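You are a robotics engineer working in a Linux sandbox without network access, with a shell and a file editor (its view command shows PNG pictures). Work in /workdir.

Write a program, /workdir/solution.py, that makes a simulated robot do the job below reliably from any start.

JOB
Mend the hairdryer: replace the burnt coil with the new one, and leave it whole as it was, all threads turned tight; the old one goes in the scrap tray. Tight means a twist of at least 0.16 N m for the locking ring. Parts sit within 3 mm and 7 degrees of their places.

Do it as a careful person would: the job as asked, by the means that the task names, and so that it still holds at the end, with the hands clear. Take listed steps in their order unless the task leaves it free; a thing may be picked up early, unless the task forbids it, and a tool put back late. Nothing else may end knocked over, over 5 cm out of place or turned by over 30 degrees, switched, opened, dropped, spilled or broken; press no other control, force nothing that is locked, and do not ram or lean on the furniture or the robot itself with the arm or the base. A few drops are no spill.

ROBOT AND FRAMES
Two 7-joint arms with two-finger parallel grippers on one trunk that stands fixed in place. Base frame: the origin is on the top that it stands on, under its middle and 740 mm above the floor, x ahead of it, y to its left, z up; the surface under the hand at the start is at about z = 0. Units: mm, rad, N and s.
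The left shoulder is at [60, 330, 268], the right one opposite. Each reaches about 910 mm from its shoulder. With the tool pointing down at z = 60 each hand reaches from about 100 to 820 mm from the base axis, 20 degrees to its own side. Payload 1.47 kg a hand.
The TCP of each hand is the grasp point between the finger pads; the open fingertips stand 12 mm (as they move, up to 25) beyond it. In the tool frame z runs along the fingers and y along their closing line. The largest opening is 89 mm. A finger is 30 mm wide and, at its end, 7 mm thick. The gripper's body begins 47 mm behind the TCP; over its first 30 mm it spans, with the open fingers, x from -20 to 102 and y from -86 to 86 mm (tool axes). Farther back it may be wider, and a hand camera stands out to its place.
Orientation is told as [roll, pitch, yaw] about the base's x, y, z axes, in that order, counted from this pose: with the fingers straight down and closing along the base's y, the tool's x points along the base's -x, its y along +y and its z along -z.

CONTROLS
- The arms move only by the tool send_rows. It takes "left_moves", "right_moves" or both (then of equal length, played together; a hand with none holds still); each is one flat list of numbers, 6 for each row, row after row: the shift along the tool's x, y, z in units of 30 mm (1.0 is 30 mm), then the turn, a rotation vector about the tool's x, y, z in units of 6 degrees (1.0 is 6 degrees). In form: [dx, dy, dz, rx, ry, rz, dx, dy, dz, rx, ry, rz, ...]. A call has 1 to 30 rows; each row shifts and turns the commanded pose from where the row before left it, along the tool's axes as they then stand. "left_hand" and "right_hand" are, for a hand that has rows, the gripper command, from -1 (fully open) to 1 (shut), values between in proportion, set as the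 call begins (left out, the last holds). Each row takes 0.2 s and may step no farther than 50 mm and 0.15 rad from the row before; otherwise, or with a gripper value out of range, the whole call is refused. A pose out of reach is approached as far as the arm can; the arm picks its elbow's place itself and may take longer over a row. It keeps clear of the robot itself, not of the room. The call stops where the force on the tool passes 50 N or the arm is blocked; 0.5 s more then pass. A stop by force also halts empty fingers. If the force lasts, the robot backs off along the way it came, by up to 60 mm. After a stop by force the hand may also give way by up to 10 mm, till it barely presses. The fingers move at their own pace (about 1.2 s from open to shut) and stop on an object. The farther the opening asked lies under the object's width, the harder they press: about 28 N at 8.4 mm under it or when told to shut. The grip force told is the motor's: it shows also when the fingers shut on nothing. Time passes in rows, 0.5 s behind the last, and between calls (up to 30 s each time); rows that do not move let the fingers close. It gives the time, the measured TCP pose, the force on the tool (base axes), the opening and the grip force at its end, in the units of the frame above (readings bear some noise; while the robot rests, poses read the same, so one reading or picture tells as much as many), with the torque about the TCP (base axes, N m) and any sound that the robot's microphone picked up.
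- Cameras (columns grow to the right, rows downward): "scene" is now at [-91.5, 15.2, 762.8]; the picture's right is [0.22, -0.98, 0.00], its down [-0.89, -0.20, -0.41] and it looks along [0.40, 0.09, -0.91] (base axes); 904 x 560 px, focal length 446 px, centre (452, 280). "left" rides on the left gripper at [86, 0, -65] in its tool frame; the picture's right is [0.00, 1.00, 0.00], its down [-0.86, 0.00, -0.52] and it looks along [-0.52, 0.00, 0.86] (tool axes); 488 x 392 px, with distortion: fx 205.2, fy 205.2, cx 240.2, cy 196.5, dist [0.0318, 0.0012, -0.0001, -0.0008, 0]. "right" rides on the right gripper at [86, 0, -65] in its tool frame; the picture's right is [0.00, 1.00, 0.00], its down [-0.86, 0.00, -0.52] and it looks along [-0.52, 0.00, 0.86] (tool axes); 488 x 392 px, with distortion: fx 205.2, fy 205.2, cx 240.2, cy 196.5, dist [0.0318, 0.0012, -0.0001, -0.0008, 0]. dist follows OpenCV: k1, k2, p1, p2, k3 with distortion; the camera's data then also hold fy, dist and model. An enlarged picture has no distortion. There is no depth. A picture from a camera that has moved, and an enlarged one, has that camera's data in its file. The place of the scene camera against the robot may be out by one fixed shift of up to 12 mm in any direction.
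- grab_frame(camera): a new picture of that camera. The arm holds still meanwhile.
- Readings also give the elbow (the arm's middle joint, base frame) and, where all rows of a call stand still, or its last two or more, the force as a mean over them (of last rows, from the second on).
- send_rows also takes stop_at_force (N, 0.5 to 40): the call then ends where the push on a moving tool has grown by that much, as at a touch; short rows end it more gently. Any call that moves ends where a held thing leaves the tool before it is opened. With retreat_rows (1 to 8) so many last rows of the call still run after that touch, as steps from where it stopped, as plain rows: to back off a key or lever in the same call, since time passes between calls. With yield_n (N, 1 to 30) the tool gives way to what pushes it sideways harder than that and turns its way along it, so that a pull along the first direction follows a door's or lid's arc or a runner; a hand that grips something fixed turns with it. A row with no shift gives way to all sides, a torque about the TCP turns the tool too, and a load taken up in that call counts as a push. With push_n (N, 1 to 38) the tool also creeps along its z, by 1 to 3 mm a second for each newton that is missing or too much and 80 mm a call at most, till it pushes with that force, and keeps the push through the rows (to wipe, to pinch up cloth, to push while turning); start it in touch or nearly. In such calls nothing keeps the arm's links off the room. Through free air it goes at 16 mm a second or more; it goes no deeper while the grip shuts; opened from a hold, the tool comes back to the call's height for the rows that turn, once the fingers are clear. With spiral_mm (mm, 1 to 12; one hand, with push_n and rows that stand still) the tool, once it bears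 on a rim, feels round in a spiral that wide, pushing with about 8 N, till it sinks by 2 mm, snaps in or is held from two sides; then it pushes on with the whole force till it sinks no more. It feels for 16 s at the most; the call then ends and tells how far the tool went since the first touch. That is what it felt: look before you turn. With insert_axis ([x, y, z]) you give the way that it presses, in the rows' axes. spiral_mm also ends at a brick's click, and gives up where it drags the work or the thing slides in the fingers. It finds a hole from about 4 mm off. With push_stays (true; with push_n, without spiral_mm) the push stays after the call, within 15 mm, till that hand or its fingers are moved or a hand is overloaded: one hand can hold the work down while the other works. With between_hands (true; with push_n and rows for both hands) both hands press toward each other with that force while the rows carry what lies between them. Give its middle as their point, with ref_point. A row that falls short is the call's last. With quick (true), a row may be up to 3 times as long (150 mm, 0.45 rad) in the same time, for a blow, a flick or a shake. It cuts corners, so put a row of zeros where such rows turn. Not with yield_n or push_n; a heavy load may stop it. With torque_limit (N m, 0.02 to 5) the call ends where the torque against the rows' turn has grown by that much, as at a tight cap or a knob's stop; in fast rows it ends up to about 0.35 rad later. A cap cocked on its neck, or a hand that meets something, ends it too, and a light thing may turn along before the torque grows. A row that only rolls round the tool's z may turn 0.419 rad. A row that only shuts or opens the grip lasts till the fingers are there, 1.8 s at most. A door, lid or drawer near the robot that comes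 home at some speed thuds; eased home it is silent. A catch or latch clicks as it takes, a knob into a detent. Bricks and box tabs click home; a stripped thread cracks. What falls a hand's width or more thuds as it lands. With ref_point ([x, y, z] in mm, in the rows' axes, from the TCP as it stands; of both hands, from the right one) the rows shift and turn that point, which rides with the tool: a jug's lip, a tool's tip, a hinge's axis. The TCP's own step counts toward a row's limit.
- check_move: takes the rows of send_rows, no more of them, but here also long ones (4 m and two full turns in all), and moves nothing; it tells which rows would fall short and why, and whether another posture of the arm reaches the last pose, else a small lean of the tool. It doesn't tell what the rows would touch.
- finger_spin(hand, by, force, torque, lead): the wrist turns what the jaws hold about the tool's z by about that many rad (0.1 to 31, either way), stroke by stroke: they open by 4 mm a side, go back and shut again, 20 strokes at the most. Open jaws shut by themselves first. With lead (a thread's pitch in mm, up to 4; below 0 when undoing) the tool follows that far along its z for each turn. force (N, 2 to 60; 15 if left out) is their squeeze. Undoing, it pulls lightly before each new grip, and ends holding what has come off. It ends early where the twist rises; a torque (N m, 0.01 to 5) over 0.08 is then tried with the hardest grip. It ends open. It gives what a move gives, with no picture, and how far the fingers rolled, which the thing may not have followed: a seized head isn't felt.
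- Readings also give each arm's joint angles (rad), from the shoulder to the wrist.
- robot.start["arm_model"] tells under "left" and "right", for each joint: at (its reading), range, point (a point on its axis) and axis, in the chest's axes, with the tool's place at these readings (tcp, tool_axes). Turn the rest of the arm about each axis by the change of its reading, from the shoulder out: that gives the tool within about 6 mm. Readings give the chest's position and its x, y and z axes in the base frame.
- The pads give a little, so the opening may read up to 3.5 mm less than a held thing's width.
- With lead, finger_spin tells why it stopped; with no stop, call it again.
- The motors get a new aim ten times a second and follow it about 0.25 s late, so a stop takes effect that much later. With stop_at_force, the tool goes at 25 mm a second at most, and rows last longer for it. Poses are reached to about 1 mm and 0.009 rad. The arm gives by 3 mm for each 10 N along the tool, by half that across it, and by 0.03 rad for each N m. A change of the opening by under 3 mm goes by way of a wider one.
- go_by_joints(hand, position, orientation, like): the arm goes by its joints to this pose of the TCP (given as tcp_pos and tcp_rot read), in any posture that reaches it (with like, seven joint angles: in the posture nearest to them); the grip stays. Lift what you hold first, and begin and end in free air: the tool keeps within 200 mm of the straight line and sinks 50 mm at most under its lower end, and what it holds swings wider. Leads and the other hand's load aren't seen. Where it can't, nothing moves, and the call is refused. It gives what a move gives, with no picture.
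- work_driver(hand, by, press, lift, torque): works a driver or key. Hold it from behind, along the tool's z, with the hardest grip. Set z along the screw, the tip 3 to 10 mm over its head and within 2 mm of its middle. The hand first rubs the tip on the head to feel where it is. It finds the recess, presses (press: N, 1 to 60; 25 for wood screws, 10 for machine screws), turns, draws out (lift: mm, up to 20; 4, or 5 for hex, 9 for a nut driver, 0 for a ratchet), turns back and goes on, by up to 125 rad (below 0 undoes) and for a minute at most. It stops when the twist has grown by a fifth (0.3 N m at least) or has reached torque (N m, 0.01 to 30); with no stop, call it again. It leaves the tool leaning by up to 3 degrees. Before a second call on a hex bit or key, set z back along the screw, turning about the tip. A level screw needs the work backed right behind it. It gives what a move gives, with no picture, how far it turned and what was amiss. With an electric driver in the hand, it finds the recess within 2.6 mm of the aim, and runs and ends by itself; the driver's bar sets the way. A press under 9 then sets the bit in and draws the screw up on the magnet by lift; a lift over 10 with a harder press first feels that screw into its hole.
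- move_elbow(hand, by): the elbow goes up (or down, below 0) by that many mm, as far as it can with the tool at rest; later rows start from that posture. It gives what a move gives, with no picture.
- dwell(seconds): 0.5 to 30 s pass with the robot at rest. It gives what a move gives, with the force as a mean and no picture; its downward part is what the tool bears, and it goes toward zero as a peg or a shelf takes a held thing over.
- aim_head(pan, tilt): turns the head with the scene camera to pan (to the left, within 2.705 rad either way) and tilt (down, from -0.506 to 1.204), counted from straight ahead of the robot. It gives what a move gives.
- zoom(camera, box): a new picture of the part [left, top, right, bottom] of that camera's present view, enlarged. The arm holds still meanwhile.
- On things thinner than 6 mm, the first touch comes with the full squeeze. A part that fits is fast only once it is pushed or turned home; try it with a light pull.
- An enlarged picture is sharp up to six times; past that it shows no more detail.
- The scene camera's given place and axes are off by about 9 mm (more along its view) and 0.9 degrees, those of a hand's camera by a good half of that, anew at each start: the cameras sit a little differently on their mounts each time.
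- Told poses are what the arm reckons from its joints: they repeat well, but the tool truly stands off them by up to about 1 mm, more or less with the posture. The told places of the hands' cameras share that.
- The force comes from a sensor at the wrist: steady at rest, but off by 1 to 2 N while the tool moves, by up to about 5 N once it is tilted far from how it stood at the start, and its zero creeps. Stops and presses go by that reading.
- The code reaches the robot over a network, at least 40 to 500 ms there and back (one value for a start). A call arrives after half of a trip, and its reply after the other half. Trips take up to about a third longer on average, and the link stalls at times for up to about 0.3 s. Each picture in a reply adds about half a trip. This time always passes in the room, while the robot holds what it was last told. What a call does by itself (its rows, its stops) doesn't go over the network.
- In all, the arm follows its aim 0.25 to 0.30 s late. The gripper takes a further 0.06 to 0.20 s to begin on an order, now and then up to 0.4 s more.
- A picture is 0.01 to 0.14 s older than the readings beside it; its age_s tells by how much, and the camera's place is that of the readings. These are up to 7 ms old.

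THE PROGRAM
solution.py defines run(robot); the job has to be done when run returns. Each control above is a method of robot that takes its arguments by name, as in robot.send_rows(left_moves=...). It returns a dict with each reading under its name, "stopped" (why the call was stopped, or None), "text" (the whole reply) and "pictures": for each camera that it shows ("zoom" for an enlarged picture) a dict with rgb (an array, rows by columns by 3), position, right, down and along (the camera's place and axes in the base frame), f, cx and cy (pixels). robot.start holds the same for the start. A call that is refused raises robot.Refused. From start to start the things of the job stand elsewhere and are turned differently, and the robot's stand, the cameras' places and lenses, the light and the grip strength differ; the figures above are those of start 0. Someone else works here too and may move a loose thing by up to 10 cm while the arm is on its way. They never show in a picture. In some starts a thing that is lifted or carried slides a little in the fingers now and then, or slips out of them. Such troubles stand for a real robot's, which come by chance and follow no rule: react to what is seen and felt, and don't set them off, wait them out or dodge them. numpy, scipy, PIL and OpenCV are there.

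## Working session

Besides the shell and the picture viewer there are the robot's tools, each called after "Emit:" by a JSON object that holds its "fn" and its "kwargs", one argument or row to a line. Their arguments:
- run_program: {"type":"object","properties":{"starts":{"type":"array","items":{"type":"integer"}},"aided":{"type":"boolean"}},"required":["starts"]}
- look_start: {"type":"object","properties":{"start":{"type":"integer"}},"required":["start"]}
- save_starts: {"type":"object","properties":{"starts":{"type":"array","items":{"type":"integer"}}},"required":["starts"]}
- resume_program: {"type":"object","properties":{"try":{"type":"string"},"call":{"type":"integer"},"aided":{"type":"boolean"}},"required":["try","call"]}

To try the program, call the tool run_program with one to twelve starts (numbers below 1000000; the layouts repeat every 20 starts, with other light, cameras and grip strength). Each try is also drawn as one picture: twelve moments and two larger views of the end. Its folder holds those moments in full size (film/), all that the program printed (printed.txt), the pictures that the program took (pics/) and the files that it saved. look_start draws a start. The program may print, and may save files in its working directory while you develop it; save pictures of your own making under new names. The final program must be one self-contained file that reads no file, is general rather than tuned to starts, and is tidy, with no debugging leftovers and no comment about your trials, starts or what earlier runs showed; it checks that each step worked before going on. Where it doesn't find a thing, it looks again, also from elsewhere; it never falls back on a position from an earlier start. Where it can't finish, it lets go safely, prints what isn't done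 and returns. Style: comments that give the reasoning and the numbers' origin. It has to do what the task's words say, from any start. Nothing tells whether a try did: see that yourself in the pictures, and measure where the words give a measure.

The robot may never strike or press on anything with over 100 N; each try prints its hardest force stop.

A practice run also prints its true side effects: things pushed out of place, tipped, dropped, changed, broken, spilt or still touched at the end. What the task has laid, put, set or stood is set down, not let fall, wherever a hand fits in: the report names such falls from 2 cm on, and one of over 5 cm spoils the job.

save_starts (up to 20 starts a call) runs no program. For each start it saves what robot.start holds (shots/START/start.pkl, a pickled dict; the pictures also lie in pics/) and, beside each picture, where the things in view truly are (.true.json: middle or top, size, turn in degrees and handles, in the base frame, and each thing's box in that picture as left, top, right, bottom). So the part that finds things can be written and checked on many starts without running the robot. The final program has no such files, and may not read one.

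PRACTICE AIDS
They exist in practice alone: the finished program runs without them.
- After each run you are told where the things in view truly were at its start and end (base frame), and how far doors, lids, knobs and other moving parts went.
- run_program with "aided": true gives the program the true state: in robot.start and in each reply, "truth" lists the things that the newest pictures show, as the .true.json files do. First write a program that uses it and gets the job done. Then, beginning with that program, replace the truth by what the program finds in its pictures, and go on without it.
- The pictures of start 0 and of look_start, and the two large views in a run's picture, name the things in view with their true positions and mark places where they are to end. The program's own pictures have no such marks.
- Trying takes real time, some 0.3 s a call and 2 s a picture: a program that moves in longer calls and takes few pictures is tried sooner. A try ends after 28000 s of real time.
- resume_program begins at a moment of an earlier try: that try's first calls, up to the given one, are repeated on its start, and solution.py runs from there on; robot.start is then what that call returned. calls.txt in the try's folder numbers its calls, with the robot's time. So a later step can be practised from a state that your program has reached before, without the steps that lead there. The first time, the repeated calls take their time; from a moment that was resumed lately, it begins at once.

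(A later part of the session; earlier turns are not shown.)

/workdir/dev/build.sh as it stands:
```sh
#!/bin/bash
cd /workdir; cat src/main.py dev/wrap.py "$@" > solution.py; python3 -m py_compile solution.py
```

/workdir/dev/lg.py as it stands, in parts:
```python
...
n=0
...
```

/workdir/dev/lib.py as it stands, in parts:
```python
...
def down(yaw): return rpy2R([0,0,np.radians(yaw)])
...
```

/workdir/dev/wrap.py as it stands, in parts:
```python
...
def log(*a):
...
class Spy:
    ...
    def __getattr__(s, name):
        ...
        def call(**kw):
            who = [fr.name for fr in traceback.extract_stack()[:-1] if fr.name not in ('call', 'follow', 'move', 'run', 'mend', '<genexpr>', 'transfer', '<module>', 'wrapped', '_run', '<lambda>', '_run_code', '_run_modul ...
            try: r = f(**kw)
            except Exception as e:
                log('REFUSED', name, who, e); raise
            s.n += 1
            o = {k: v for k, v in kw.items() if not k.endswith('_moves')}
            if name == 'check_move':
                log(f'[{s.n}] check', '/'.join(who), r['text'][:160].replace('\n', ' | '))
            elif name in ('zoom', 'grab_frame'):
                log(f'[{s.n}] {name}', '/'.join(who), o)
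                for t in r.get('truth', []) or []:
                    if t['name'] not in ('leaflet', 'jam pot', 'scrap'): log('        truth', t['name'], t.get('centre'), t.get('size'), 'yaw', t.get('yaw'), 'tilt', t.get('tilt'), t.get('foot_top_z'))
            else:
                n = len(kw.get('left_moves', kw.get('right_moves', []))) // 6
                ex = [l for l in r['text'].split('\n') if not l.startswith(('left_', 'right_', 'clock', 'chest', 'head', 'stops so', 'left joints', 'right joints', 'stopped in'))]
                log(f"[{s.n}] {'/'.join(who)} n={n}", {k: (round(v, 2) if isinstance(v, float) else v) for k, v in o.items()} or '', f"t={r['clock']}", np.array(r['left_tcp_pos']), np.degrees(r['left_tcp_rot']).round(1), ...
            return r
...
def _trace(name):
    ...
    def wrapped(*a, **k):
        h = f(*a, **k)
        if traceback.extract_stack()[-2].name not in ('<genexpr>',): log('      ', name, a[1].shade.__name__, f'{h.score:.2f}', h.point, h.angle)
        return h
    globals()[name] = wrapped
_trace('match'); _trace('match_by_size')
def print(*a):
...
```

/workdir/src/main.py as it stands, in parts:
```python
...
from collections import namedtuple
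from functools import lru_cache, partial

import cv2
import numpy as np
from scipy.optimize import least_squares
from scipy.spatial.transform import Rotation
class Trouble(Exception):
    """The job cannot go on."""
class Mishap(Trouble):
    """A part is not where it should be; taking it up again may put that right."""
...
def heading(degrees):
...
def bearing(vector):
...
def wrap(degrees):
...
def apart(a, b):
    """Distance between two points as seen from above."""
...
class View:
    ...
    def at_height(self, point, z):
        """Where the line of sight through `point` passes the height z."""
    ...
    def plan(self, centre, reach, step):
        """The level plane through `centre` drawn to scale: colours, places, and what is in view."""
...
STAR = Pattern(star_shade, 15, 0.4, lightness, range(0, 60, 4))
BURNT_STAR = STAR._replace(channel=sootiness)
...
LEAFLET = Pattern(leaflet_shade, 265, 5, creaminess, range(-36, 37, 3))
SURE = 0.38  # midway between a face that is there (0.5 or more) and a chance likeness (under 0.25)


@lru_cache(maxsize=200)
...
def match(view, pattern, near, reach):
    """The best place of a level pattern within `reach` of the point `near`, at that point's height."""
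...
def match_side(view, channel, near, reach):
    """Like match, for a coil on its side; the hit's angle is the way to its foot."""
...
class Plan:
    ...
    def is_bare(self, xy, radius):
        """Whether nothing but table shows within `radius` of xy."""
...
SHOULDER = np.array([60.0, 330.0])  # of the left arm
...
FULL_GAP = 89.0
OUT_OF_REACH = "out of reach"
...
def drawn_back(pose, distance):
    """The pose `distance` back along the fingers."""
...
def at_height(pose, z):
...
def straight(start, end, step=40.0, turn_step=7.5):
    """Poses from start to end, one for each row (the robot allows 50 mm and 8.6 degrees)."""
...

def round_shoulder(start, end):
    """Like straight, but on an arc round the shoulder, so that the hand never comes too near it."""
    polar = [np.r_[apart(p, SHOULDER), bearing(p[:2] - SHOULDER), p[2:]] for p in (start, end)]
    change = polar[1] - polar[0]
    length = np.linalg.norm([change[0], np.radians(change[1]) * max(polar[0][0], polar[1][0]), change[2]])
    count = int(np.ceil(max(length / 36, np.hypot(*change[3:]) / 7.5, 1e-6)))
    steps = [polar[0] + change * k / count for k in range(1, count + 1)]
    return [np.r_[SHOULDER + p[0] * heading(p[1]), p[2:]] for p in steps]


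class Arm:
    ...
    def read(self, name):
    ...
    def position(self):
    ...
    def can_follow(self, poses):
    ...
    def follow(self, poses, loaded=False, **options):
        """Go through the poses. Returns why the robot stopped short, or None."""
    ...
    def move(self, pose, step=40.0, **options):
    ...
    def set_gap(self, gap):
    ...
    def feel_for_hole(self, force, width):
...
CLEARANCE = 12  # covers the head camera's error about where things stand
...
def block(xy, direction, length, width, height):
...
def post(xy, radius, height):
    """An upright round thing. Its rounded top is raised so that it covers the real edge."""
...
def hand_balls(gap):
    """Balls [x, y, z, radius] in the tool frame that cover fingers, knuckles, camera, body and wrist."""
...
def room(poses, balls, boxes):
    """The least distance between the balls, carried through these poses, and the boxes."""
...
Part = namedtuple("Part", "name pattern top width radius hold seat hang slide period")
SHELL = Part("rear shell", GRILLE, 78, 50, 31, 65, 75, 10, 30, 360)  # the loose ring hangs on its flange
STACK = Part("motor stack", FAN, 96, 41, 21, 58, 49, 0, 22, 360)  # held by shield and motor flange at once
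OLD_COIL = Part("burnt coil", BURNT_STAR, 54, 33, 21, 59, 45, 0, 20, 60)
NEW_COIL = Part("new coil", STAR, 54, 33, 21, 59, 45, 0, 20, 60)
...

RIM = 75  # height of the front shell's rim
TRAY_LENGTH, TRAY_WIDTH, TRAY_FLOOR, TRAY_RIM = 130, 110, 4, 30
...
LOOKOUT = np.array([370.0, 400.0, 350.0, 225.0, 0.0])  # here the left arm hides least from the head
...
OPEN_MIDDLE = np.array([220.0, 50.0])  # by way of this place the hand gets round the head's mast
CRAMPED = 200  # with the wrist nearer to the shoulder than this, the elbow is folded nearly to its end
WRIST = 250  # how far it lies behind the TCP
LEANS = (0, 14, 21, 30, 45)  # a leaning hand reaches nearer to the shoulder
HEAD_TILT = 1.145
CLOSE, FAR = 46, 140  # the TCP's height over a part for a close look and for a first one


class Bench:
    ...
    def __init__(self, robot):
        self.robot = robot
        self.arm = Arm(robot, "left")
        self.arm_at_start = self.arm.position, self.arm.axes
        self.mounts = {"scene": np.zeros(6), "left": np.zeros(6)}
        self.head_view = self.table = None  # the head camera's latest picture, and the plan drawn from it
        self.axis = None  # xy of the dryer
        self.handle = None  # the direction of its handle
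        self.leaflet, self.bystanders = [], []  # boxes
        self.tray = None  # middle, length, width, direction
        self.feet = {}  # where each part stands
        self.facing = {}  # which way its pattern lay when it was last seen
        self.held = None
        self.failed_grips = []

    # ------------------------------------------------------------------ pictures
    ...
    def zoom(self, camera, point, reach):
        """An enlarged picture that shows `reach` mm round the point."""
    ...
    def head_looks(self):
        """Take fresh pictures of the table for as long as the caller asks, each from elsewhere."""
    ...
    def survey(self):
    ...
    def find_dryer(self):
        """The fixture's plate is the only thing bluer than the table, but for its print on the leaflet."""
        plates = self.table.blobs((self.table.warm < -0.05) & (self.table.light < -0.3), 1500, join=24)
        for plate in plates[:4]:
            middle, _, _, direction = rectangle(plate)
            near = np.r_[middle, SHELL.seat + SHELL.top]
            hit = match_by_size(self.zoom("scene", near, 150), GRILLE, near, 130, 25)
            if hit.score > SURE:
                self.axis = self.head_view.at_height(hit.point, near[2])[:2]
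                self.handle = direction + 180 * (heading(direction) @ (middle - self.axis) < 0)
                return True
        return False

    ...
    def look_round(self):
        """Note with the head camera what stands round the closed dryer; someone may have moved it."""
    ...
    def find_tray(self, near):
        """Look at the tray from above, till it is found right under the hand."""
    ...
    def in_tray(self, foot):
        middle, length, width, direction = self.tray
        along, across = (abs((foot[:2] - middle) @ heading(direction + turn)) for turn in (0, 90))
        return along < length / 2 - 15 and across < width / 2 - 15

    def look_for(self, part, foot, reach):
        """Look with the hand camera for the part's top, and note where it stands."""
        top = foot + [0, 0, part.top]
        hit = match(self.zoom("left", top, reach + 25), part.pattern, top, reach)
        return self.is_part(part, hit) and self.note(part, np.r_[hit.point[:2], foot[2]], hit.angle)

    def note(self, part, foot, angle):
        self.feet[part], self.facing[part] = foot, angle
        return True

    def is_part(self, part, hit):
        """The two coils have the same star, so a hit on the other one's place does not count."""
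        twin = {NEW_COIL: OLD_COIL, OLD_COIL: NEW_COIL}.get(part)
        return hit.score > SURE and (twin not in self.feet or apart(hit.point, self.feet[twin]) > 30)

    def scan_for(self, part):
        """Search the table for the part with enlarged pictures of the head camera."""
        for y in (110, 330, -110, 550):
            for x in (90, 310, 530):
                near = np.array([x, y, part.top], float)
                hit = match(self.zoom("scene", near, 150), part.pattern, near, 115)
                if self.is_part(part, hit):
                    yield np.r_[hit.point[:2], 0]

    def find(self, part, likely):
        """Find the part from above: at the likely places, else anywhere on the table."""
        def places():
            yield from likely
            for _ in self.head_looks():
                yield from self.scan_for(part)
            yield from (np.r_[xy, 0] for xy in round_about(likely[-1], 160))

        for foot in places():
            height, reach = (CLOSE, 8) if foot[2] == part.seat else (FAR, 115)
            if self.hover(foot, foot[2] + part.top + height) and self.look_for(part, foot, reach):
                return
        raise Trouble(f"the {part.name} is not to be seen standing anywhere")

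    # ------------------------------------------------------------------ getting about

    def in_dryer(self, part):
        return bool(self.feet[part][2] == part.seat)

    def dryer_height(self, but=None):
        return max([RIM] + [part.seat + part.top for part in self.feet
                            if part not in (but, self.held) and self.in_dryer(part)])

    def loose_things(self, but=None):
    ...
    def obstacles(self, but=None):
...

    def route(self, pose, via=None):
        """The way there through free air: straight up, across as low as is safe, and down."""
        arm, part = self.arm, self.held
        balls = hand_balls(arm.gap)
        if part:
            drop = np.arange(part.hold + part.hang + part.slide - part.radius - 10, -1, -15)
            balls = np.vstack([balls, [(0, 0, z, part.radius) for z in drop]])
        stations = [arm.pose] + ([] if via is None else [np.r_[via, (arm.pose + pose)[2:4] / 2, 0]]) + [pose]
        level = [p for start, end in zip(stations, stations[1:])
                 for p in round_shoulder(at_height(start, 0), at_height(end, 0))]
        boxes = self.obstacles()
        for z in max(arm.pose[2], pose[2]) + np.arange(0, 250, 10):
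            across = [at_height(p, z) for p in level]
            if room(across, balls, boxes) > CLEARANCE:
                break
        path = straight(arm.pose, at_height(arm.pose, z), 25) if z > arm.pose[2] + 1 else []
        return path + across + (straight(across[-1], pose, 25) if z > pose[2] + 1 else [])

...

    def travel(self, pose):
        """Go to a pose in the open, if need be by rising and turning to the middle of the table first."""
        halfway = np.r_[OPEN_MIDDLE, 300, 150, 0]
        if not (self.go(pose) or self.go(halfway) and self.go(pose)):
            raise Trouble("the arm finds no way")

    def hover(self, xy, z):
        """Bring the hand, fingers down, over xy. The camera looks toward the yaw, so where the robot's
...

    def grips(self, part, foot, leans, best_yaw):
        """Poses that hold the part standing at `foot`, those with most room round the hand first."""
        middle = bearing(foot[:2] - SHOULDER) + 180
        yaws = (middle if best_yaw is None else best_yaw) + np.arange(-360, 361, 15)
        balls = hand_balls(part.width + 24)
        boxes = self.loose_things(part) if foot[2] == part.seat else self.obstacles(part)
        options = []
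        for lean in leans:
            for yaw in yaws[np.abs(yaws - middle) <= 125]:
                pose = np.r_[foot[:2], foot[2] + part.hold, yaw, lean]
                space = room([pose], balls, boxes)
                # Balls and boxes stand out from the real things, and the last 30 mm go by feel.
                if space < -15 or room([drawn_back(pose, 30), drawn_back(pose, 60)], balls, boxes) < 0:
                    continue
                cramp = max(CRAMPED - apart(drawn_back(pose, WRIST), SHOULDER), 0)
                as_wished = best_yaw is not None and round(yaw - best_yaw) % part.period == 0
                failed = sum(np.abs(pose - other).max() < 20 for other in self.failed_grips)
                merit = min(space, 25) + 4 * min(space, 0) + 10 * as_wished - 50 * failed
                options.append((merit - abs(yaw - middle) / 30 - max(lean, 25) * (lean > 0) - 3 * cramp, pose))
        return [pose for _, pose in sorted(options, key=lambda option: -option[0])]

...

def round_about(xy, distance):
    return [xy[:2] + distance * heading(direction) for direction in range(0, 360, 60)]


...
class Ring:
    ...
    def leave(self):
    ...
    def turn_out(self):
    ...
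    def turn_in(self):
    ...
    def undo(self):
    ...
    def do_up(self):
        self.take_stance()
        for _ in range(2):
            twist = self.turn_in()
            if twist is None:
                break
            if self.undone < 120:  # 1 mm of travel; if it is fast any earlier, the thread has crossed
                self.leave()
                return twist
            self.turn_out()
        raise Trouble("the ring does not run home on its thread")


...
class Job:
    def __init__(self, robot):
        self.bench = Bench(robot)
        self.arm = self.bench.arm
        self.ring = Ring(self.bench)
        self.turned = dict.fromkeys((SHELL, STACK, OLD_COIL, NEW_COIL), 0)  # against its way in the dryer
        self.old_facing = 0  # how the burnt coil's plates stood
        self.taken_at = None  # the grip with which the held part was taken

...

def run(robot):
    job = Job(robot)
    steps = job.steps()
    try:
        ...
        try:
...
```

```bash
cd /workdir && python3 - <<'EOF'
p='src/main.py'
s=open(p).read()
def rep(a,b):
    global s
    assert s.count(a)==1,(s.count(a),a)
    s=s.replace(a,b)
def between(a,b,new):
    global s
    assert s.count(a)==1,(s.count(a),a)
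    i=s.index(a); j=s.index(b,i)
    s=s[:i]+new+s[j:]

rep("from scipy.optimize import least_squares","from scipy.ndimage import maximum_filter1d\nfrom scipy.optimize import least_squares")
rep('''SURE = 0.38  # midway between a face that is there (0.5 or more) and a chance likeness (under 0.25)
''','''SURE = 0.38  # midway between a face that is there (0.5 or more) and a chance likeness (under 0.25)
SURE_OUTLINE = 0.73  # an outline says less than a face: a fingertip of the hand scores up to 0.7
''')
rep('''def round_shoulder(start, end):''','''def round_shoulder(start, end, pace):''')
rep('''    count = int(np.ceil(max(length / 36, np.hypot(*change[3:]) / 7.5, 1e-6)))
    steps =''','''    count = int(np.ceil(max(length / 36, np.hypot(*change[3:]) / 7.5, 1e-6) / pace))
    steps =''')

between('''OLD_COIL = Part(''','''RIM = 75''','''OLD_COIL = Part("burnt coil", BURNT_STAR, 54, 33, 21, 57, 45, 0, 20, 60)
NEW_COIL = Part("new coil", STAR, 54, 33, 21, 57, 45, 0, 20, 60)
COIL_COLOUR = {OLD_COIL: blackness, NEW_COIL: yellowness}
LYING_AXIS, LYING_HOLD = 18.5, 30  # heights of a toppled coil's middle, and of the TCP that grips it

# How a part is held: the width between the jaws, and the TCP's height and lean for setting it down.
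Hold = namedtuple("Hold", "width height lean")

''')
rep('''CLOSE, FAR = 46, 140  # the TCP's height over a part for a close look and for a first one
''','''CLOSE, FAR = 46, 140  # the TCP's height over a part for a close look and for a first one
CARRY = 42  # parts are carried this high: over the tray's rim, yet with no long way to fall
''')
rep('''        self.held = None
        self.failed_grips = []
''','''        self.held = self.hold = None  # the part in the hand, and how it is held
        self.failed_grips = []
''')
rep('''            if hit.score > SURE:
                self.feet[NEW_COIL] = np.r_[hit.point[:2], 0]
            else:''','''            if hit.score > SURE:
                self.feet[NEW_COIL] = np.r_[hit.point[:2], 0]
            else:''')

between('''    def look_for(self, part, foot, reach):''','''    # ------------------------------------------------------------------ getting about''','''    def look_for(self, part, foot, reach):
        """Look with the hand camera for the part's top, and note where it stands."""
        top = foot + [0, 0, part.top]
        view = self.zoom("left", top, reach + 25)
        hit = match(view, part.pattern, top, reach)
        if hit.score < SURE or part in COIL_COLOUR and is_unburnt(view, hit.point) != (part is NEW_COIL):
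            return False
        self.feet[part], self.facing[part] = np.r_[hit.point[:2], foot[2]], hit.angle
        return True

    def look_for_toppled(self, coil, near):
        """Follow a coil that is on its side till it has stopped rolling, and note how it lies."""
        middle = np.r_[near[:2], LYING_AXIS]
        for _ in range(12):
            hit = match_side(self.zoom("left", middle, 140), COIL_COLOUR[coil], middle, 115)
            if hit.score < SURE_OUTLINE or not self.is_vacant(hit.point, coil):
                return False
            if apart(hit.point, middle) < 1.5:
                self.feet[coil], self.facing[coil] = np.r_[hit.point[:2], 0], hit.angle
                return True
            middle = hit.point
            self.hover(middle, coil.top + FAR)
            self.robot.dwell(seconds=2)
        return False

    def is_vacant(self, xy, part, space=10):
        """Whether all else that is known keeps that far from this place."""
        return room([np.r_[xy[:2], 25, 0, 0]], np.zeros((1, 4)), self.obstacles(part)) > space

    def scan_for(self, part):
        """Places where enlarged pictures of the head camera show something like the part, best first."""
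        hits = []
        for y in (110, 330, -110, 550):
            for x in (90, 310, 530):
                view = self.zoom("scene", np.array([x, y, part.top / 2]), 160)
                hit = match(view, part.pattern, np.array([x, y, part.top]), 115)
                hits.append(hit._replace(score=hit.score / SURE))
                if part in COIL_COLOUR:
                    hit = match_side(view, COIL_COLOUR[part], np.array([x, y, LYING_AXIS]), 115)
                    hits.append(hit._replace(score=hit.score / SURE_OUTLINE))
        # A half hidden part scores low, and the hand camera has the last word anyway.
        return [np.r_[hit.point[:2], 0] for hit in sorted(hits, key=lambda hit: -hit.score)
                if hit.score > 0.78 and self.is_vacant(hit.point, part, 18)][:4]

    def find(self, part, likely):
        """Find the part from above: at the likely places, else anywhere on the table.
        Returns whether it is upright."""
        def places():
            yield from likely
            for _ in self.head_looks():
                yield from self.scan_for(part)
            yield from (np.r_[xy, 0] for xy in round_about(likely[0], 160))

        for foot in places():
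            inside = foot[2] == part.seat
            if self.hover(foot, foot[2] + part.top + (CLOSE if inside else FAR)):
                if self.look_for(part, foot, 8 if inside else 115):
                    return True
                if not inside and part in COIL_COLOUR and self.look_for_toppled(part, foot):
                    return False
        raise Trouble(f"the {part.name} is not to be seen anywhere")

''')

rep('''            middle, length, width, direction = self.tray
            boxes.append(block(middle, direction, length, width, TRAY_RIM))
''','''            middle, length, width, direction = self.tray
            boxes += [block(middle + out / 2 * heading(direction + turn), direction + turn, 4, wall, TRAY_RIM)
                      for turn, out, wall in zip(range(0, 360, 90), (length, width) * 2, (width, length) * 2)]
''')

between('''    def route(self, pose, via=None):''','''    def travel(self, pose):''','''    def route(self, pose, via, low):
        """The way there through free air: straight up, across, and down. It runs at one height that
        clears everything, or else low, rising only over what stands in the way."""
        arm, part = self.arm, self.held
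        balls = hand_balls(arm.gap)
        if part:
            drop = np.arange(part.hold + part.hang + part.slide - part.radius - 10, -1, -15)
            balls = np.vstack([balls, [(0, 0, z, part.radius) for z in drop]])
        stations = [arm.pose] + ([] if via is None else [np.r_[via, (arm.pose + pose)[2:4] / 2, 0]]) + [pose]
        level = [p for start, end in zip(stations, stations[1:])
                 for p in round_shoulder(at_height(start, 0), at_height(end, 0), 0.5 if part else 1)]
        boxes = self.obstacles()
        choices = (part.hold + CARRY if low else max(arm.pose[2], pose[2])) + np.arange(0, 250, 10)
        heights = [next((z for z in choices if room([at_height(p, z)], balls, boxes) > CLEARANCE), choices[-1])
                   for p in level]
        heights = maximum_filter1d(heights, 3 if low else 2 * len(level))
        path = [arm.pose]
        for corner in [at_height(arm.pose, max(heights[0], arm.pose[2]))] + list(map(at_height, level, heights)):
            if np.abs(corner - path[-1]).max() > 1:
                path += straight(path[-1], corner, 25 if part else 40, 8)
        return path[1:] + straight(path[-1], pose, 25)

    def check_hold(self):
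        if self.held and abs(self.arm.gap - self.hold.width) > 2.5:
            raise Mishap(f"the {self.held.name} slipped from the fingers")

    def go(self, pose, onward=()):
        """Go there if the arm can, and could go on through `onward`. Returns whether it did."""
        for via, low in product((None, OPEN_MIDDLE), (True, False) if self.held else (False,)):
            path = self.route(pose, via, low)
            if self.arm.can_follow(path + list(onward)):
                stop = self.arm.follow(path)
                self.check_hold()
                if not stop:
                    return True
                if stop != OUT_OF_REACH:
                    raise Trouble(f"the arm stopped on its way: {stop}")
        return False

''')
rep("from functools import lru_cache, partial\n","from functools import lru_cache, partial\nfrom itertools import product\n")

between('''    def grips(self, part, foot, leans, best_yaw):''','''def round_about(xy, distance):''','''    def merit(self, pose, gap, boxes):
        """How good a grip is. Room round the hand counts most; with too little, the merit is None."""
        balls = hand_balls(gap)
        space = room([pose], balls, boxes)
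        twist = abs(pose[3] - bearing(pose[:2] - SHOULDER) - 180)  # of the wrist, from its middle
        # Balls and boxes stand out from the real things, and the last 30 mm go by feel.
        if twist > 125 or space < -14 or room([drawn_back(pose, 30), drawn_back(pose, 60)], balls, boxes) < 0:
            return None
        cramp = max(CRAMPED - apart(drawn_back(pose, WRIST), SHOULDER), 0)
        failed = sum(np.abs(pose - other).max() < 20 for other in self.failed_grips)
        return min(space, 25) + 4 * min(space, 0) - 3 * cramp - 50 * failed - twist / 30

    def grips(self, part, foot, holds, best_yaw=None):
        """Poses of the hand, each with its hold, for the part standing at `foot`; the best first."""
        boxes = self.loose_things(part) if foot[2] == part.seat else self.obstacles(part)
        first = bearing(foot[:2] - SHOULDER) if best_yaw is None else best_yaw
        options = []
        for hold, turn in product(holds, range(-360, 361, 15)):
            pose = np.r_[foot[:2], foot[2] + hold.height, first + turn, hold.lean]
            as_wished = best_yaw is not None and turn % part.period == 0
            bonus = 10 * as_wished - max(hold.lean, 25) * (hold.lean > 0)
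            options.append((self.merit(pose, hold.width + 24, boxes), bonus, pose, hold))
        return best_first(options)

    def side_grips(self, coil):
        """The same for a toppled coil: across its body, clear of the disc, or else end to end.
        Two of the grips across let the hand lean over by 95 degrees, which stands the coil up."""
        foot, boxes, footward = self.feet[coil], self.obstacles(coil), self.facing[coil]
        righting = {(0, 35): -60, (180, -60): 35} if coil is NEW_COIL else {}  # turn and lean: lean after
        options = []
        for turn, lean, shift in product(range(-360, 541, 90), (0, 20, 35, -60), (0, 11, 18)):
            if (turn % 180 == 0) == (shift > 0):
                pose = np.r_[foot[:2] - shift * heading(footward), LYING_HOLD, footward + turn, lean]
                hold, bonus = Hold(coil.width if shift else coil.top, LYING_HOLD, lean), -abs(lean) / 2
                if (turn % 360, lean) in righting:
                    hold, bonus = Hold(coil.width, coil.top / 2 + shift, righting[turn % 360, lean]), 30
                options.append((self.merit(pose, hold.width + 16, boxes), bonus - shift / 10, pose, hold))
        return best_first(options)

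    def approach(self, grips, before):
        """Go to before(pose) for the first of the grips that can be reached; returns that grip, or None."""
        for pose, hold in grips:
            beyond = at_height(pose, pose[2] - 6)
            # Near its limits the arm's posture counts, so the last stretch is checked again from there.
            if self.go(before(pose), [beyond]) and self.arm.can_follow(straight(self.arm.pose, beyond, 5)):
                return pose, hold
        return None

    def free_spots(self, part):
        """Bare places on the table with room for the hand round them, the nearest first."""
        for space in (85, 60):  # room for the open jaws turned any way, or at least some way
            for distance, side in product(range(120, 420, 20), sorted(range(-180, 180, 10), key=abs)):
                spot = np.r_[self.axis + distance * heading(self.handle + 180 + side), 0]
                if (CRAMPED + 30 < apart(spot, SHOULDER) < 620 and self.is_vacant(spot, part, space)
                        and self.table.is_bare(spot, 40)):
                    yield spot

    def tray_spots(self):
        """The middle of the tray, and after that a place on its most open side."""
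        middle = self.tray[0]
        return [np.r_[middle + shift * heading(bearing(OPEN_MIDDLE - middle)), TRAY_FLOOR] for shift in (0, 25)]


def best_first(options):
    possible = [option for option in options if option[0] is not None]
    return [option[2:] for option in sorted(possible, key=lambda option: -option[0] - option[1])]


def is_unburnt(view, top):
    """Both coils have the same star, but only in clean mica is green well over blue (by 16 or more)."""
    rgb = view.plan(top, 15, 1)[0]
    return np.percentile(rgb[..., 1] - rgb[..., 2], 85) > 11


''')

between('''        self.taken_at = None  # the grip''','''def run(robot):''','''        self.taken_yaw = None  # the hand's yaw when it took the held part

    def steps(self):
        return [("look over the bench", self.bench.survey),
                ("undo the locking ring", self.open_up),
                ("take off the rear shell", partial(self.persist, SHELL, self.set_aside)),
                ("take out fan, motor and heat shield", partial(self.persist, STACK, self.set_aside)),
                ("put the burnt coil in the scrap tray", partial(self.persist, OLD_COIL, self.scrap)),
                ("fit the new coil", partial(self.persist, NEW_COIL, self.fit)),
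                ("put back heat shield, motor and fan", partial(self.persist, STACK, self.fit)),
                ("put on the rear shell", partial(self.persist, SHELL, self.fit)),
                ("tighten the locking ring", self.close_up)]

    def open_up(self):
        self.ring.undo()
        self.bench.look_round()

    def close_up(self):
        bench = self.bench
        bench.look_round()
        twist = self.ring.do_up()
        if not self.stands_at(SHELL, np.r_[bench.axis, SHELL.seat]):
            raise Trouble("the rear shell does not sit right under the ring")
        print(f"The locking ring took a twist of {twist:.2f} N m.")
        bench.travel(LOOKOUT)

    def persist(self, part, attempt):
        """Repeat the attempt, each time from where the part then is, till it reports success."""
        likely = [self.bench.feet[part]]
        for _ in range(10):
            try:
                if attempt(part, likely):
                    return
                likely = [self.bench.feet[part]]
            except Mishap as mishap:
                print(f"Once more: {mishap}.")
                likely = self.recover(part)
        raise Trouble(f"the {part.name} cannot be brought to its place")

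    def set_aside(self, part, likely):
        return self.carry(part, self.bench.find(part, likely), self.bench.free_spots(part))

    def fit(self, part, likely):
        return self.carry(part, self.bench.find(part, likely), [np.r_[self.bench.axis, part.seat]])

    def scrap(self, coil, likely):
        """The tray may be moved at any time, so only a fresh look at both counts as success."""
        bench = self.bench
        bench.find_tray(bench.tray[0])
        upright = bench.find(coil, likely)
        if bench.in_tray(bench.feet[coil]):
            return True
        self.carry(coil, upright, bench.tray_spots())
        return False

    def carry(self, part, upright, places):
        """Take the part from where it was just seen; returns whether it now stands at one of the places.
        A slanting grip only serves to get it into the open, where it can be taken from above."""
        bench = self.bench
        self.take(part, *(self.line_up(part) if upright else self.line_up_toppled(part)))
        direct = bench.hold.lean == 0 and (upright or part is OLD_COIL)
        foot = self.put(places if direct else bench.free_spots(part))
        if direct and upright and not self.stands_at(part, foot):
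            raise Mishap(f"the {part.name} does not stand as it was put")
        return direct

    def line_up(self, part):
        """Bring the open hand before the part and look once more; returns the pose and hold to take it."""
        bench, foot = self.bench, self.bench.feet[part]
        self.arm.set_gap(part.width + 24)
        grip = bench.approach(bench.grips(part, foot, [Hold(part.width, part.hold, lean) for lean in LEANS]),
                              lambda pose: drawn_back(pose, part.top - part.hold + CLOSE))
        if grip is None:
            raise Trouble(f"the {part.name} is out of reach")
        if not bench.look_for(part, foot, 20):
            raise Mishap(f"the {part.name} is no longer where it was")
        return np.r_[bench.feet[part][:2], grip[0][2:]], grip[1]

    def line_up_toppled(self, coil):
        grip = self.bench.approach(self.bench.side_grips(coil), lambda pose: drawn_back(pose, 70))
        if grip is None:
            raise Trouble(f"the {coil.name} lies where the hand cannot take it")
        self.arm.set_gap(grip[1].width + 16)
        return grip

    def take(self, part, grip, hold):
        bench, arm = self.bench, self.arm
        opening, before = arm.gap_asked, drawn_back(grip, np.linalg.norm(arm.pose[:3] - grip[:3]) - 8)
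        blocked = arm.move(before) or arm.move(grip, step=5, stop_at_force=5)
        if not blocked:
            arm.set_gap(hold.width - 11)  # the full squeeze
        if blocked or abs(arm.gap - hold.width) > 2.5:
            arm.set_gap(opening)
            arm.move(before, step=15)
            bench.failed_grips.append(grip)
            raise Mishap(f"the jaws did not get hold of the {part.name}")
        inside = bench.in_dryer(part)
        if part is OLD_COIL and inside:
            self.old_facing = bench.facing[part]
        if part is NEW_COIL:
            self.turned[part] = bench.facing[part] - self.old_facing
        bench.held, bench.hold, self.taken_yaw = part, hold, grip[3]
        clear = at_height(grip, inside * bench.dryer_height() + part.hang + part.slide + part.hold)
        # Should the stack slip, the jaws close on its loose fan: short lifts keep that on its shaft.
        for pose in straight(grip, clear, 12 if part is STACK else 200):
            stop = arm.move(pose, step=5, stop_at_force=12)
            bench.check_hold()
            if stop:
                self.lower_and_open()
                raise Mishap(f"the {part.name} caught on its way up")

    def put(self, places):
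        """Set the held part down at the first of these places that can be reached; returns that place."""
        bench, arm = self.bench, self.arm
        part, hold = bench.held, bench.hold
        for foot in places:
            inside = foot[2] == part.seat
            over = (bench.dryer_height() if inside else foot[2]) + part.hang + part.slide + part.hold + 3
            as_it_was = self.taken_yaw - self.turned[part] if inside else None
            grip = bench.approach(bench.grips(part, foot, [hold], as_it_was), partial(at_height, z=over))
            if grip is not None:
                break
        else:
            raise Trouble(f"there is no place in reach for the {part.name}")
        pose = grip[0]
        if not self.lower(part, pose, inside):
            if not inside:
                bench.bystanders.append(post(foot, 25, 60))
            self.put(bench.free_spots(part))
            raise Mishap(f"the {part.name} met something on its way down")
        arm.set_gap(hold.width + 24)
        bench.held, bench.feet[part] = None, foot
        self.turned[part] += pose[3] - self.taken_yaw
        arm.move(drawn_back(pose, part.top - hold.height + CLOSE), step=15)
        return foot

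    def lower(self, part, pose, inside):
        """Go down till the part bears on something; returns whether that is where it should."""
        arm = self.arm
        for feels_left in range(3 * inside, -1, -1):
            arm.move(at_height(arm.pose, pose[2] - 4), step=3, stop_at_force=4)
            self.bench.check_hold()
            # Whatever could be in the way is higher than a slide in the fingers can make it seem.
            if arm.position[2] < pose[2] + part.slide:
                return True
            if feels_left:
                arm.feel_for_hole(6, 4)
        return False

    def stands_at(self, part, foot):
        """The camera looks at a slant, so a part that sits too high seems to be off its place too."""
        allowed = 4 if foot[2] == part.seat else 15
        return self.bench.look_for(part, foot, 20) and apart(self.bench.feet[part], foot) < allowed

    def lower_and_open(self):
        """Set down what the jaws hold on whatever is under it, and draw the hand off."""
        arm = self.arm
        arm.move(at_height(arm.pose, 25), step=3, stop_at_force=4)  # there the fingertips reach the table
        arm.set_gap(min(arm.gap + 24, FULL_GAP))
        self.bench.held = None
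        arm.move(drawn_back(arm.pose, 70), step=15)

    def recover(self, part):
        """Empty the hand after a mishap; returns the places where the part is likely to be."""
        bench, arm = self.bench, self.arm
        over_dryer = apart(arm.pose, bench.axis) < 8
        likely = [np.r_[bench.axis, part.seat]] if over_dryer else []
        likely.append(np.r_[arm.pose[:2], 0] if bench.held else bench.feet[part])
        if bench.held and arm.gap > arm.gap_asked + 3:  # the jaws closed on a thinner piece of it
            if part is STACK and over_dryer:
                arm.move(at_height(arm.pose, part.seat + part.hold), step=3, stop_at_force=4)
                arm.feel_for_hole(4, 2)  # the fan has to be over its shaft before it is let go
            self.lower_and_open()
        bench.held = None
        arm.set_gap(part.width + 24)
        return likely

    def let_go(self):
        """Leave nothing in the hand and the hand clear, however far the job has come."""
        bench, arm = self.bench, self.arm
        if bench.held:
            try:
                self.put(bench.free_spots(bench.held))
            except Trouble:
                if bench.held:
                    self.lower_and_open()
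        arm.set_gap(min(arm.gap + 14, FULL_GAP))
        if arm.pose[2] < 200:
            arm.move(drawn_back(arm.pose, 130), step=10, stop_at_force=15)


''')
rep('''        for _ in range(2):
            twist = self.turn_in()
            if twist is None:
                break
            if self.undone < 120:  # 1 mm of travel; if it is fast any earlier, the thread has crossed
                self.leave()
                return twist
            self.turn_out()
''','''        for _ in range(2):
            twist = self.turn_in()
            if twist and self.undone < 120:  # 1 mm of travel; if it is fast any earlier, the thread has crossed
                self.leave()
                return twist
            if twist:
                self.turn_out()
''')
open(p,'w').write(s)
w=open('dev/wrap.py').read()
w=w.replace("_trace('match'); _trace('match_by_size')","_trace('match'); _trace('match_by_size'); _trace('match_side')").replace("log('      ', name, a[1].shade.__name__,","log('      ', name, getattr(a[1], 'shade', a[1]).__name__,").replace("'transfer', ","'persist', 'carry', ")
open('dev/wrap.py','w').write(w)
EOF
grep -n "FAN_WIDTH" src/main.py; awk 'length>115{print FILENAME": "FNR": "length}' src/main.py; dev/build.sh
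```

```text
(no output)
```

```bash
cd /workdir && python3 - <<'EOF'
p='src/main.py'
s=open(p).read()
def rep(a,b):
    global s
    assert s.count(a)==1,(s.count(a),a)
    s=s.replace(a,b)
rep('''                hits.append(hit._replace(score=hit.score / SURE))
                if part in COIL_COLOUR:
                    hit = match_side(view, COIL_COLOUR[part], np.array([x, y, LYING_AXIS]), 115)
                    hits.append(hit._replace(score=hit.score / SURE_OUTLINE))
        # A half hidden part scores low, and the hand camera has the last word anyway.
        return [np.r_[hit.point[:2], 0] for hit in sorted(hits, key=lambda hit: -hit.score)
                if hit.score > 0.78 and self.is_vacant(hit.point, part, 18)][:4]
''','''                hits.append((hit.score / SURE, *hit.point[:2]))
                if part in COIL_COLOUR:
                    hit = match_side(view, COIL_COLOUR[part], np.array([x, y, LYING_AXIS]), 115)
                    hits.append((hit.score / SURE_OUTLINE * self.is_vacant(hit.point, part), *hit.point[:2]))
        # A half hidden part scores low, and the hand camera has the last word anyway.
        return [np.array([x, y, 0]) for likeness, x, y in sorted(hits, reverse=True)[:5] if likeness > 0.78]
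''')
rep('''        self.feet[part], self.facing[part] = np.r_[hit.point[:2], foot[2]], hit.angle
        return True
''','''        self.feet[part], self.facing[part] = np.r_[hit.point[:2], foot[2]], hit.angle
        self.bystanders = [box for box in self.bystanders if apart(box.middle, hit.point) > 25]  # that was it
        return True
''')
open(p,'w').write(s)
EOF
cat > dev/t1.py <<'EOF'


# ---- test: topple the new coil on purpose, then let the program stand it up
def _test(robot):
    job = Job(robot); bench, arm = job.bench, job.arm
    bench.survey()
    rng = np.random.default_rng(int(robot.start['pictures']['scene']['rgb'].sum()) % 9973)
    for k in range(3):
        bench.find(NEW_COIL, [bench.feet[NEW_COIL]])
        job.take(NEW_COIL, *job.line_up(NEW_COIL))
        for _ in range(200):
            spot = np.r_[bench.axis + rng.uniform(90, 260) * heading(rng.uniform(0, 360)), 0]
            pose = np.r_[spot[:2], 85, bearing(spot[:2] - SHOULDER) + 180 + rng.uniform(-120, 120), -65]
            if apart(spot, SHOULDER) > 180 and bench.is_vacant(spot, NEW_COIL, 70) and bench.table.is_bare(spot, 40) and room([pose], hand_balls(57), bench.obstacles()) > 15 and bench.go(pose): break
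        arm.move(at_height(pose, 55), step=3, stop_at_force=4)
        arm.set_gap(60); arm.move(drawn_back(pose, 40))
        print('TEST dropped at', pose.round())
        def attempt(part, likely):
            if bench.find(part, likely): return True
            print('TEST lies', bench.feet[part], bench.facing[part])
            job.carry(part, False, [])
        likely = job.recover(NEW_COIL); bench.feet[NEW_COIL] = likely[-1]
        job.persist(NEW_COIL, attempt)
        print('TEST stands', bench.feet[NEW_COIL])
def run(robot):
    try: _test(Spy(robot))
    except Exception:
        log(traceback.format_exc()); builtins.print(traceback.format_exc()[-300:])
EOF
dev/build.sh dev/t1.py
```

```text
(no output)
```

Emit:
{"fn": "run_program", "kwargs": {
  "starts": [2,3,4,10],
  "aided": true
}}

```text
start 2: the program ran to its end; ended at 78 s after 58 calls; force stops 0; side effects: none; picture: runs/029_start2/film.png
truly, at the start (base frame, mm): coil middle [221.0, 133.0, 27.0], turned -88.0 degrees; rear shell middle [421.0, 244.0, 114.0], turned -135.0 degrees; locking ring middle [421.0, 244.0, 74.0], turned -135.0 degrees; scrap top [305.0, 16.0, 4.0], turned 150.0 degrees; leaflet middle [511.0, -63.0, 133.0], turned -132.0 degrees; scrap tray middle [305.0, 16.0, 15.0], turned 150.0 degrees; jam pot middle [456.0, 548.0, 18.0], turned -149.0 degrees
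truly, at the end (base frame, mm): coil middle [339.0, 422.0, 19.0], turned -171.0 degrees; rear shell middle [421.0, 244.0, 114.0], turned -135.0 degrees; locking ring middle [421.0, 244.0, 74.0], turned -135.0 degrees; scrap top [305.0, 16.0, 4.0], turned 150.0 degrees; jam pot middle [456.0, 548.0, 18.0], turned -149.0 degrees; scrap tray middle [305.0, 16.0, 15.0], turned 150.0 degrees
TEST dropped at [334. 431.  85. 103. -65.]
TEST stands [341.56 418.69   0.  ]
  File "solution.py", line 1283, in _test
    job.take(NEW_COIL, *job.line_up(NEW_COIL))
                        ~~~~~~~~~~~^^^^^^^^^^
  File "solution.py", line 1096, in line_up
    raise Mishap(f"the {part.name} is no longer where it was")
<run_path>.Mishap: the new coil is no longer where it was

start 3: the program ran to its end; ended at 349 s after 260 calls; force stops 0; side effects: none; picture: runs/029_start3/film.png
truly, at the start (base frame, mm): coil middle [278.0, 34.0, 27.0], turned 180.0 degrees; rear shell middle [385.0, 209.0, 114.0], turned -135.0 degrees; locking ring middle [385.0, 209.0, 74.0], turned -135.0 degrees; scrap top [166.0, -110.0, 4.0], turned -135.0 degrees; jam pot middle [421.0, 513.0, 18.0], turned -149.0 degrees; leaflet middle [588.0, -21.0, 133.0], turned -148.0 degrees; scrap tray middle [166.0, -110.0, 15.0], turned -135.0 degrees
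truly, at the end (base frame, mm): coil middle [437.0, 318.0, 18.0], turned 20.0 degrees; rear shell middle [385.0, 209.0, 114.0], turned -135.0 degrees; locking ring middle [385.0, 209.0, 74.0], turned -135.0 degrees; scrap top [166.0, -110.0, 4.0], turned -135.0 degrees; jam pot middle [421.0, 513.0, 18.0], turned -149.0 degrees; leaflet middle [588.0, -21.0, 133.0], turned -148.0 degrees
TEST dropped at [576. 189.  85.  80. -65.]
TEST lies [571.18 176.02   0.  ] 258
TEST stands [421.17 318.66   0.  ]
TEST dropped at [470. 355.  85. 186. -65.]
TEST lies [487.14 332.34   0.  ] -3
TEST stands [421.81 318.63   0.  ]
TEST dropped at [303. 377.  85. 231. -65.]
TEST lies [298.4  398.84   0.  ] 54
TEST lies [436.48 318.06   0.  ] 105
TEST lies [436.81 318.02   0.  ] 105
TEST lies [435.98 318.34   0.  ] 105
TEST lies [435.79 318.1    0.  ] 105
TEST lies [435.96 318.18   0.  ] 105
TEST stands [448.47 324.55   0.  ]

start 4: the program ran to its end; ended at 479 s after 368 calls; force stops 0; side effects: none; picture: runs/029_start4/film.png
truly, at the start (base frame, mm): coil middle [247.0, 193.0, 27.0], turned 3.0 degrees; rear shell middle [350.0, 173.0, 114.0], turned -135.0 degrees; locking ring middle [350.0, 173.0, 74.0], turned -135.0 degrees; scrap top [153.0, -96.0, 4.0], turned -144.0 degrees; leaflet middle [529.0, 16.0, 133.0], turned -150.0 degrees; jam pot middle [385.0, 477.0, 18.0], turned -148.0 degrees; scrap tray middle [153.0, -96.0, 15.0], turned -144.0 degrees
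truly, at the end (base frame, mm): coil middle [428.0, 270.0, 18.0], turned 58.0 degrees; rear shell middle [350.0, 173.0, 114.0], turned -135.0 degrees; locking ring middle [350.0, 173.0, 74.0], turned -135.0 degrees; scrap top [153.0, -96.0, 4.0], turned -144.0 degrees; jam pot middle [385.0, 477.0, 18.0], turned -148.0 degrees; leaflet middle [529.0, 16.0, 133.0], turned -150.0 degrees
TEST dropped at [462. 289.  85.  88. -65.]
TEST lies [456.73 276.64   0.  ] 267
Once more: the new coil slipped from the fingers.
TEST lies [457.08 275.09   0.  ] 267
TEST stands [406.37 272.88   0.  ]
TEST dropped at [399. 350.  85. 299. -65.]
TEST lies [399.61 359.69   0.  ] 120
TEST stands [427.61 263.8    0.  ]
TEST dropped at [407. 329.  85. 185. -65.]
TEST lies [421.34 329.68   0.  ] 6
TEST lies [430.81 268.16   0.  ] 351
TEST lies [429.93 269.35   0.  ] 351
TEST lies [430.   268.86   0.  ] 351
Once more: the new coil slipped from the fingers.
TEST lies [429.33 268.2    0.  ] 351
TEST lies [430.31 269.06   0.  ] 351
TEST lies [429.78 268.48   0.  ] 351
TEST lies [430.69 268.51   0.  ] 351
TEST lies [429.1  269.44   0.  ] 351
TEST lies [429.76 268.25   0.  ] 351
^^^^^^^^^^
  File "solution.py", line 1296, in _test
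    job.persist(NEW_COIL, attempt)
    ~~~~~~~~~~~^^^^^^^^^^^^^^^^^^^
  File "solution.py", line 1058, in persist
    raise Trouble(f"the {part.name} cannot be brought to its place")
<run_path>.Trouble: the new coil cannot be brought to its place

start 10: the program ran to its end; ended at 269 s after 189 calls; force stops 0; side effects: none; picture: runs/029_start10/film.png
truly, at the start (base frame, mm): coil middle [183.0, 216.0, 27.0], turned 111.0 degrees; rear shell middle [279.0, 173.0, 114.0], turned -135.0 degrees; locking ring middle [279.0, 173.0, 74.0], turned -135.0 degrees; scrap top [60.0, -145.0, 4.0], turned -135.0 degrees; leaflet middle [507.0, 84.0, 133.0], turned -124.0 degrees; jam pot middle [315.0, 477.0, 18.0], turned -149.0 degrees
truly, at the end (base frame, mm): coil middle [333.0, 272.0, 27.0], turned -65.0 degrees; rear shell middle [279.0, 173.0, 114.0], turned -135.0 degrees; locking ring middle [279.0, 173.0, 74.0], turned -135.0 degrees; scrap top [60.0, -145.0, 4.0], turned -135.0 degrees; jam pot middle [315.0, 477.0, 18.0], turned -149.0 degrees; leaflet middle [507.0, 84.0, 133.0], turned -124.0 degrees
TEST dropped at [ 94. 140.  85. 164. -65.]
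TEST lies [101.11 143.95   0.  ] -3
TEST stands [316.88 284.64   0.  ]
TEST dropped at [398. 360.  85. 139. -65.]
TEST lies [402.99 351.45   0.  ] 324
TEST stands [316.06 285.04   0.  ]
TEST dropped at [360. 326.  85. 109. -65.]
TEST lies [365.47 309.74   0.  ] 288
TEST lies [333.23 282.51   0.  ] 276
TEST stands [333.19 272.76   0.  ]
```

```bash
cd /workdir && for s in 2 3 4 10; do echo "== $s"; python3 - <<EOF
import re
L=open('runs/029_start$s/log.txt').read().split('\n')
tr=None;out=[]
for l in L:
    if 'truth coil' in l: tr=l.split('truth coil')[1]; z=float(re.search(r'\[(.*?)\]',tr)[1].split(',')[2])
    if m:=re.match(r'\s+(match|match_side) (\w+) (\S+) \[(.*?)\] (\S+)',l):
        if m[2] in('star_shade','yellowness'): out.append(f"{m[2][0]}{m[3][1:]}{'L' if z<22 else 'U'}")
print(' '.join(out))
EOF
done; n=$(grep -B1 "PRINT Once" runs/029_start4/log.txt | grep -o '^\[[0-9]*' | tr -d '['); for k in $n; do python3 dev/lg.py 029_4 $((k-6)) $((k+3)) coil | cut -c1-250; echo; done
```

```text
== 2
s.16U s.84U s.84U s.67U s.38L s.37L y.91L y.91L s.30L
== 3
s.16U s.87U s.83U s.80U s.34L y.91L y.90L s.77U s.76U s.67U s.33L y.89L y.88L s.82U s.81U s.72U s.34L y.89L y.88L y.88L s.37L y.90L s.36L y.90L s.36L y.90L s.37L y.90L s.36L y.90L s.38L
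== 4
s.13U s.79U s.76U s.58U s.35L y.91L y.91L s.36L y.91L y.92L s.76U s.78U s.68U s.36L y.93L y.94L s.79U s.79U s.65U s.34L y.90L y.90L s.33L y.90L y.90L s.35L y.90L y.90L s.36L y.90L y.90L s.36L y.90L y.90L s.32L y.90L y.90L s.34L y.90L y.90L s.34L y.90L y.90L s.34L y.90L y.90L s.34L y.90L y.90L
== 10
s.10U s.75U s.77U s.73U s.29L y.88L y.88L y.88L s.75U s.74U s.68U s.36L y.88L y.87L s.77U s.78U s.70U s.31L y.89L y.90L s.32L y.89L y.90L s.78U
[52] line_up_toppled/approach/go n=17 t=70.9 [460.8 347.5 64.8] [ 0.2 60.1 87. ] F [-0.1, -0.1, 0.4] gap 57.3 0.0 
[54] attempt/line_up_toppled/set_gap n=1 {g: -0.1} t=72.0 [460.6 347.6 64.8] [ 0.2 60. 87. ] F [0.0, -0.5, 0.3] gap 49.3 0.2 
[55] _test/attempt/take n=1 t=72.8 [459.7 341.8 61.4] [ 0.2 60. 87. ] F [0.0, -0.4, 0.3] gap 49.3 0.0 
[56] _test/attempt/take n=13 {saf: 5} t=76.1 [456.8 287.5 29.7] [ 0.2 60. 87. ] F [0.0, -0.4, 0.4] gap 49.3 0.1 
[57] attempt/take/set_gap n=1 {g: 0.51} t=77.5 [456.7 287.7 29.7] [ 0.3 60. 87.5] F [0.0, -0.3, 0.4] gap 32.0 24.1 
[58] _test/attempt/take n=10 {saf: 12} t=80.1 [457.4 287.1 77.6] [ 0.3 60. 87.6] F [0.1, -0.5, 0.3] gap 28.0 1.1 
PRINT Once more: the new coil slipped from the fingers.
[59] _test/recover/lower_and_open n=18 {saf: 4} t=81.2 [457.2 286.4 74.9] [ 0.3 60. 87.5] F [0.0, -0.2, 0.0] gap 22.1 0.0 STOP stopped in row 3 : the held thing left the tool; the commanded pose is now the measured one 
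[60] recover/lower_and_open/set_gap n=1 {g: -0.04} t=82.4 [457.2 286.6 74.8] [ 0.3 60. 87.5] F [0.2, -0.5, 0.4] gap 46.1 0.1 
[61] _test/recover/lower_and_open n=5 t=84.2 [460.4 348.3 110.1] [ 0.1 60. 87.5] F [-0.1, -0.5, 0.4] gap 46.1 0.0 

[226] line_up_toppled/approach/go n=5 t=305.2 [419.1 270.8 99.4] [ -0.1 -0.2 170.9] F [0.1, 0.2, 0.1] gap 56.3 0.1 
[228] attempt/line_up_toppled/set_gap n=1 {g: -0.1} t=306.4 [419.1 270. 99.5] [ -0.1 -0.2 170.9] F [0.2, 0.2, 0.1] gap 48.3 0.1 
[229] _test/attempt/take n=1 t=307.2 [419.2 269.8 92.4] [ -0.1 -0.2 170.9] F [0.0, 0.0, 0.1] gap 48.3 0.1 
[230] _test/attempt/take n=13 {saf: 5} t=310.4 [419.6 270.3 29.6] [ -0.3 0.2 170.9] F [0.0, 0.0, 0.1] gap 48.3 0.1 
[231] attempt/take/set_gap n=1 {g: 0.51} t=311.8 [419.6 270.3 29.7] [ -0.3 0.3 170.9] F [0.1, 0.0, 0.2] gap 31.7 25.0 
[232] _test/attempt/take n=10 {saf: 12} t=314.5 [419.5 270.9 76.8] [ 0.2 0.4 170.9] F [0.0, 0.3, -0.1] gap 29.1 18.7 
PRINT Once more: the new coil slipped from the fingers.
[233] _test/recover/lower_and_open n=18 {saf: 4} t=317.5 [419.4 270.2 47.8] [ 0.2 0.4 170.9] F [-0.4, -0.1, 0.7] gap 29.1 18.3 STOP stopped in row 12 : FORCE 
[234] recover/lower_and_open/set_gap n=1 {g: -0.19} t=318.9 [419.6 270.2 47.7] [ -0.3 0.2 170.9] F [0.2, 0.2, 0.0] gap 53.1 0.2 
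[235] _test/recover/lower_and_open n=5 t=320.5 [419.3 269.9 118.2] [ -0.2 0.2 170.9] F [0.2, 0.2, 0.1] gap 53.1 0.0 
```

```bash
cd /workdir && python3 - <<'EOF'
import re,glob,collections,numpy as np
S=collections.defaultdict(list)
for f in glob.glob('runs/02[678]_*/log.txt'):
    ctx=''
    for l in open(f):
        if m:=re.match(r'\[\d+\] zoom (\S+)',l): ctx=m[1]
        elif (m:=re.match(r'\s+match (\w+) (\S+) \[(.*?)\]',l)) and 'look_for' in ctx:
            S[m[1],ctx.split('/')[0],int(float(m[3].split()[2]))].append(float(m[2]))
for k,v in sorted(S.items()):
    v=np.sort(v); print(k,len(v),'false max',v[v<0.38][-3:],'true min',v[v>=0.38][:6])
EOF
```

```text
('fan_shade', 'find', 96) 28 false max [] true min [0.5  0.51 0.52 0.52 0.52 0.53]
('fan_shade', 'find', 145) 35 false max [] true min [0.64 0.65 0.66 0.66 0.66 0.66]
('fan_shade', 'line_up', 96) 28 false max [] true min [0.61 0.65 0.66 0.66 0.67 0.68]
('fan_shade', 'line_up', 145) 35 false max [] true min [0.64 0.64 0.65 0.65 0.65 0.66]
('fan_shade', 'stands_at', 96) 35 false max [] true min [0.59 0.59 0.62 0.65 0.65 0.66]
('fan_shade', 'stands_at', 145) 28 false max [] true min [0.63 0.64 0.65 0.65 0.66 0.66]
('grille_shade', 'find', 78) 28 false max [] true min [0.77 0.78 0.79 0.8  0.8  0.8 ]
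('grille_shade', 'find', 153) 35 false max [] true min [0.8  0.81 0.82 0.82 0.82 0.83]
('grille_shade', 'line_up', 78) 28 false max [] true min [0.83 0.83 0.83 0.84 0.84 0.84]
('grille_shade', 'line_up', 153) 35 false max [] true min [0.82 0.82 0.82 0.83 0.83 0.84]
('grille_shade', 'stands_at', 78) 35 false max [] true min [0.81 0.82 0.83 0.83 0.83 0.83]
('grille_shade', 'stands_at', 153) 56 false max [] true min [0.8  0.82 0.82 0.82 0.82 0.82]
('leaflet_shade', 'stands_at', 0) 28 false max [] true min [0.72 0.75 0.76 0.78 0.78 0.8 ]
('star_shade', 'find', 54) 85 false max [0.36 0.36 0.37] true min [0.38 0.39 0.43 0.67 0.67 0.7 ]
('star_shade', 'find', 99) 39 false max [0.03 0.09 0.1 ] true min [0.57 0.57 0.58 0.58 0.58 0.58]
('star_shade', 'line_up', 54) 48 false max [0.11 0.21 0.25] true min [0.53 0.57 0.59 0.61 0.63 0.63]
('star_shade', 'line_up', 99) 35 false max [] true min [0.55 0.56 0.58 0.58 0.58 0.59]
('star_shade', 'scrap_coil', 58) 32 false max [] true min [0.68 0.7  0.74 0.75 0.75 0.76]
('star_shade', 'stands_at', 54) 13 false max [] true min [0.52 0.61 0.62 0.64 0.71 0.74]
('star_shade', 'stands_at', 58) 32 false max [] true min [0.64 0.65 0.66 0.66 0.7  0.71]
('star_shade', 'stands_at', 99) 28 false max [] true min [0.62 0.63 0.64 0.64 0.65 0.65]
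```

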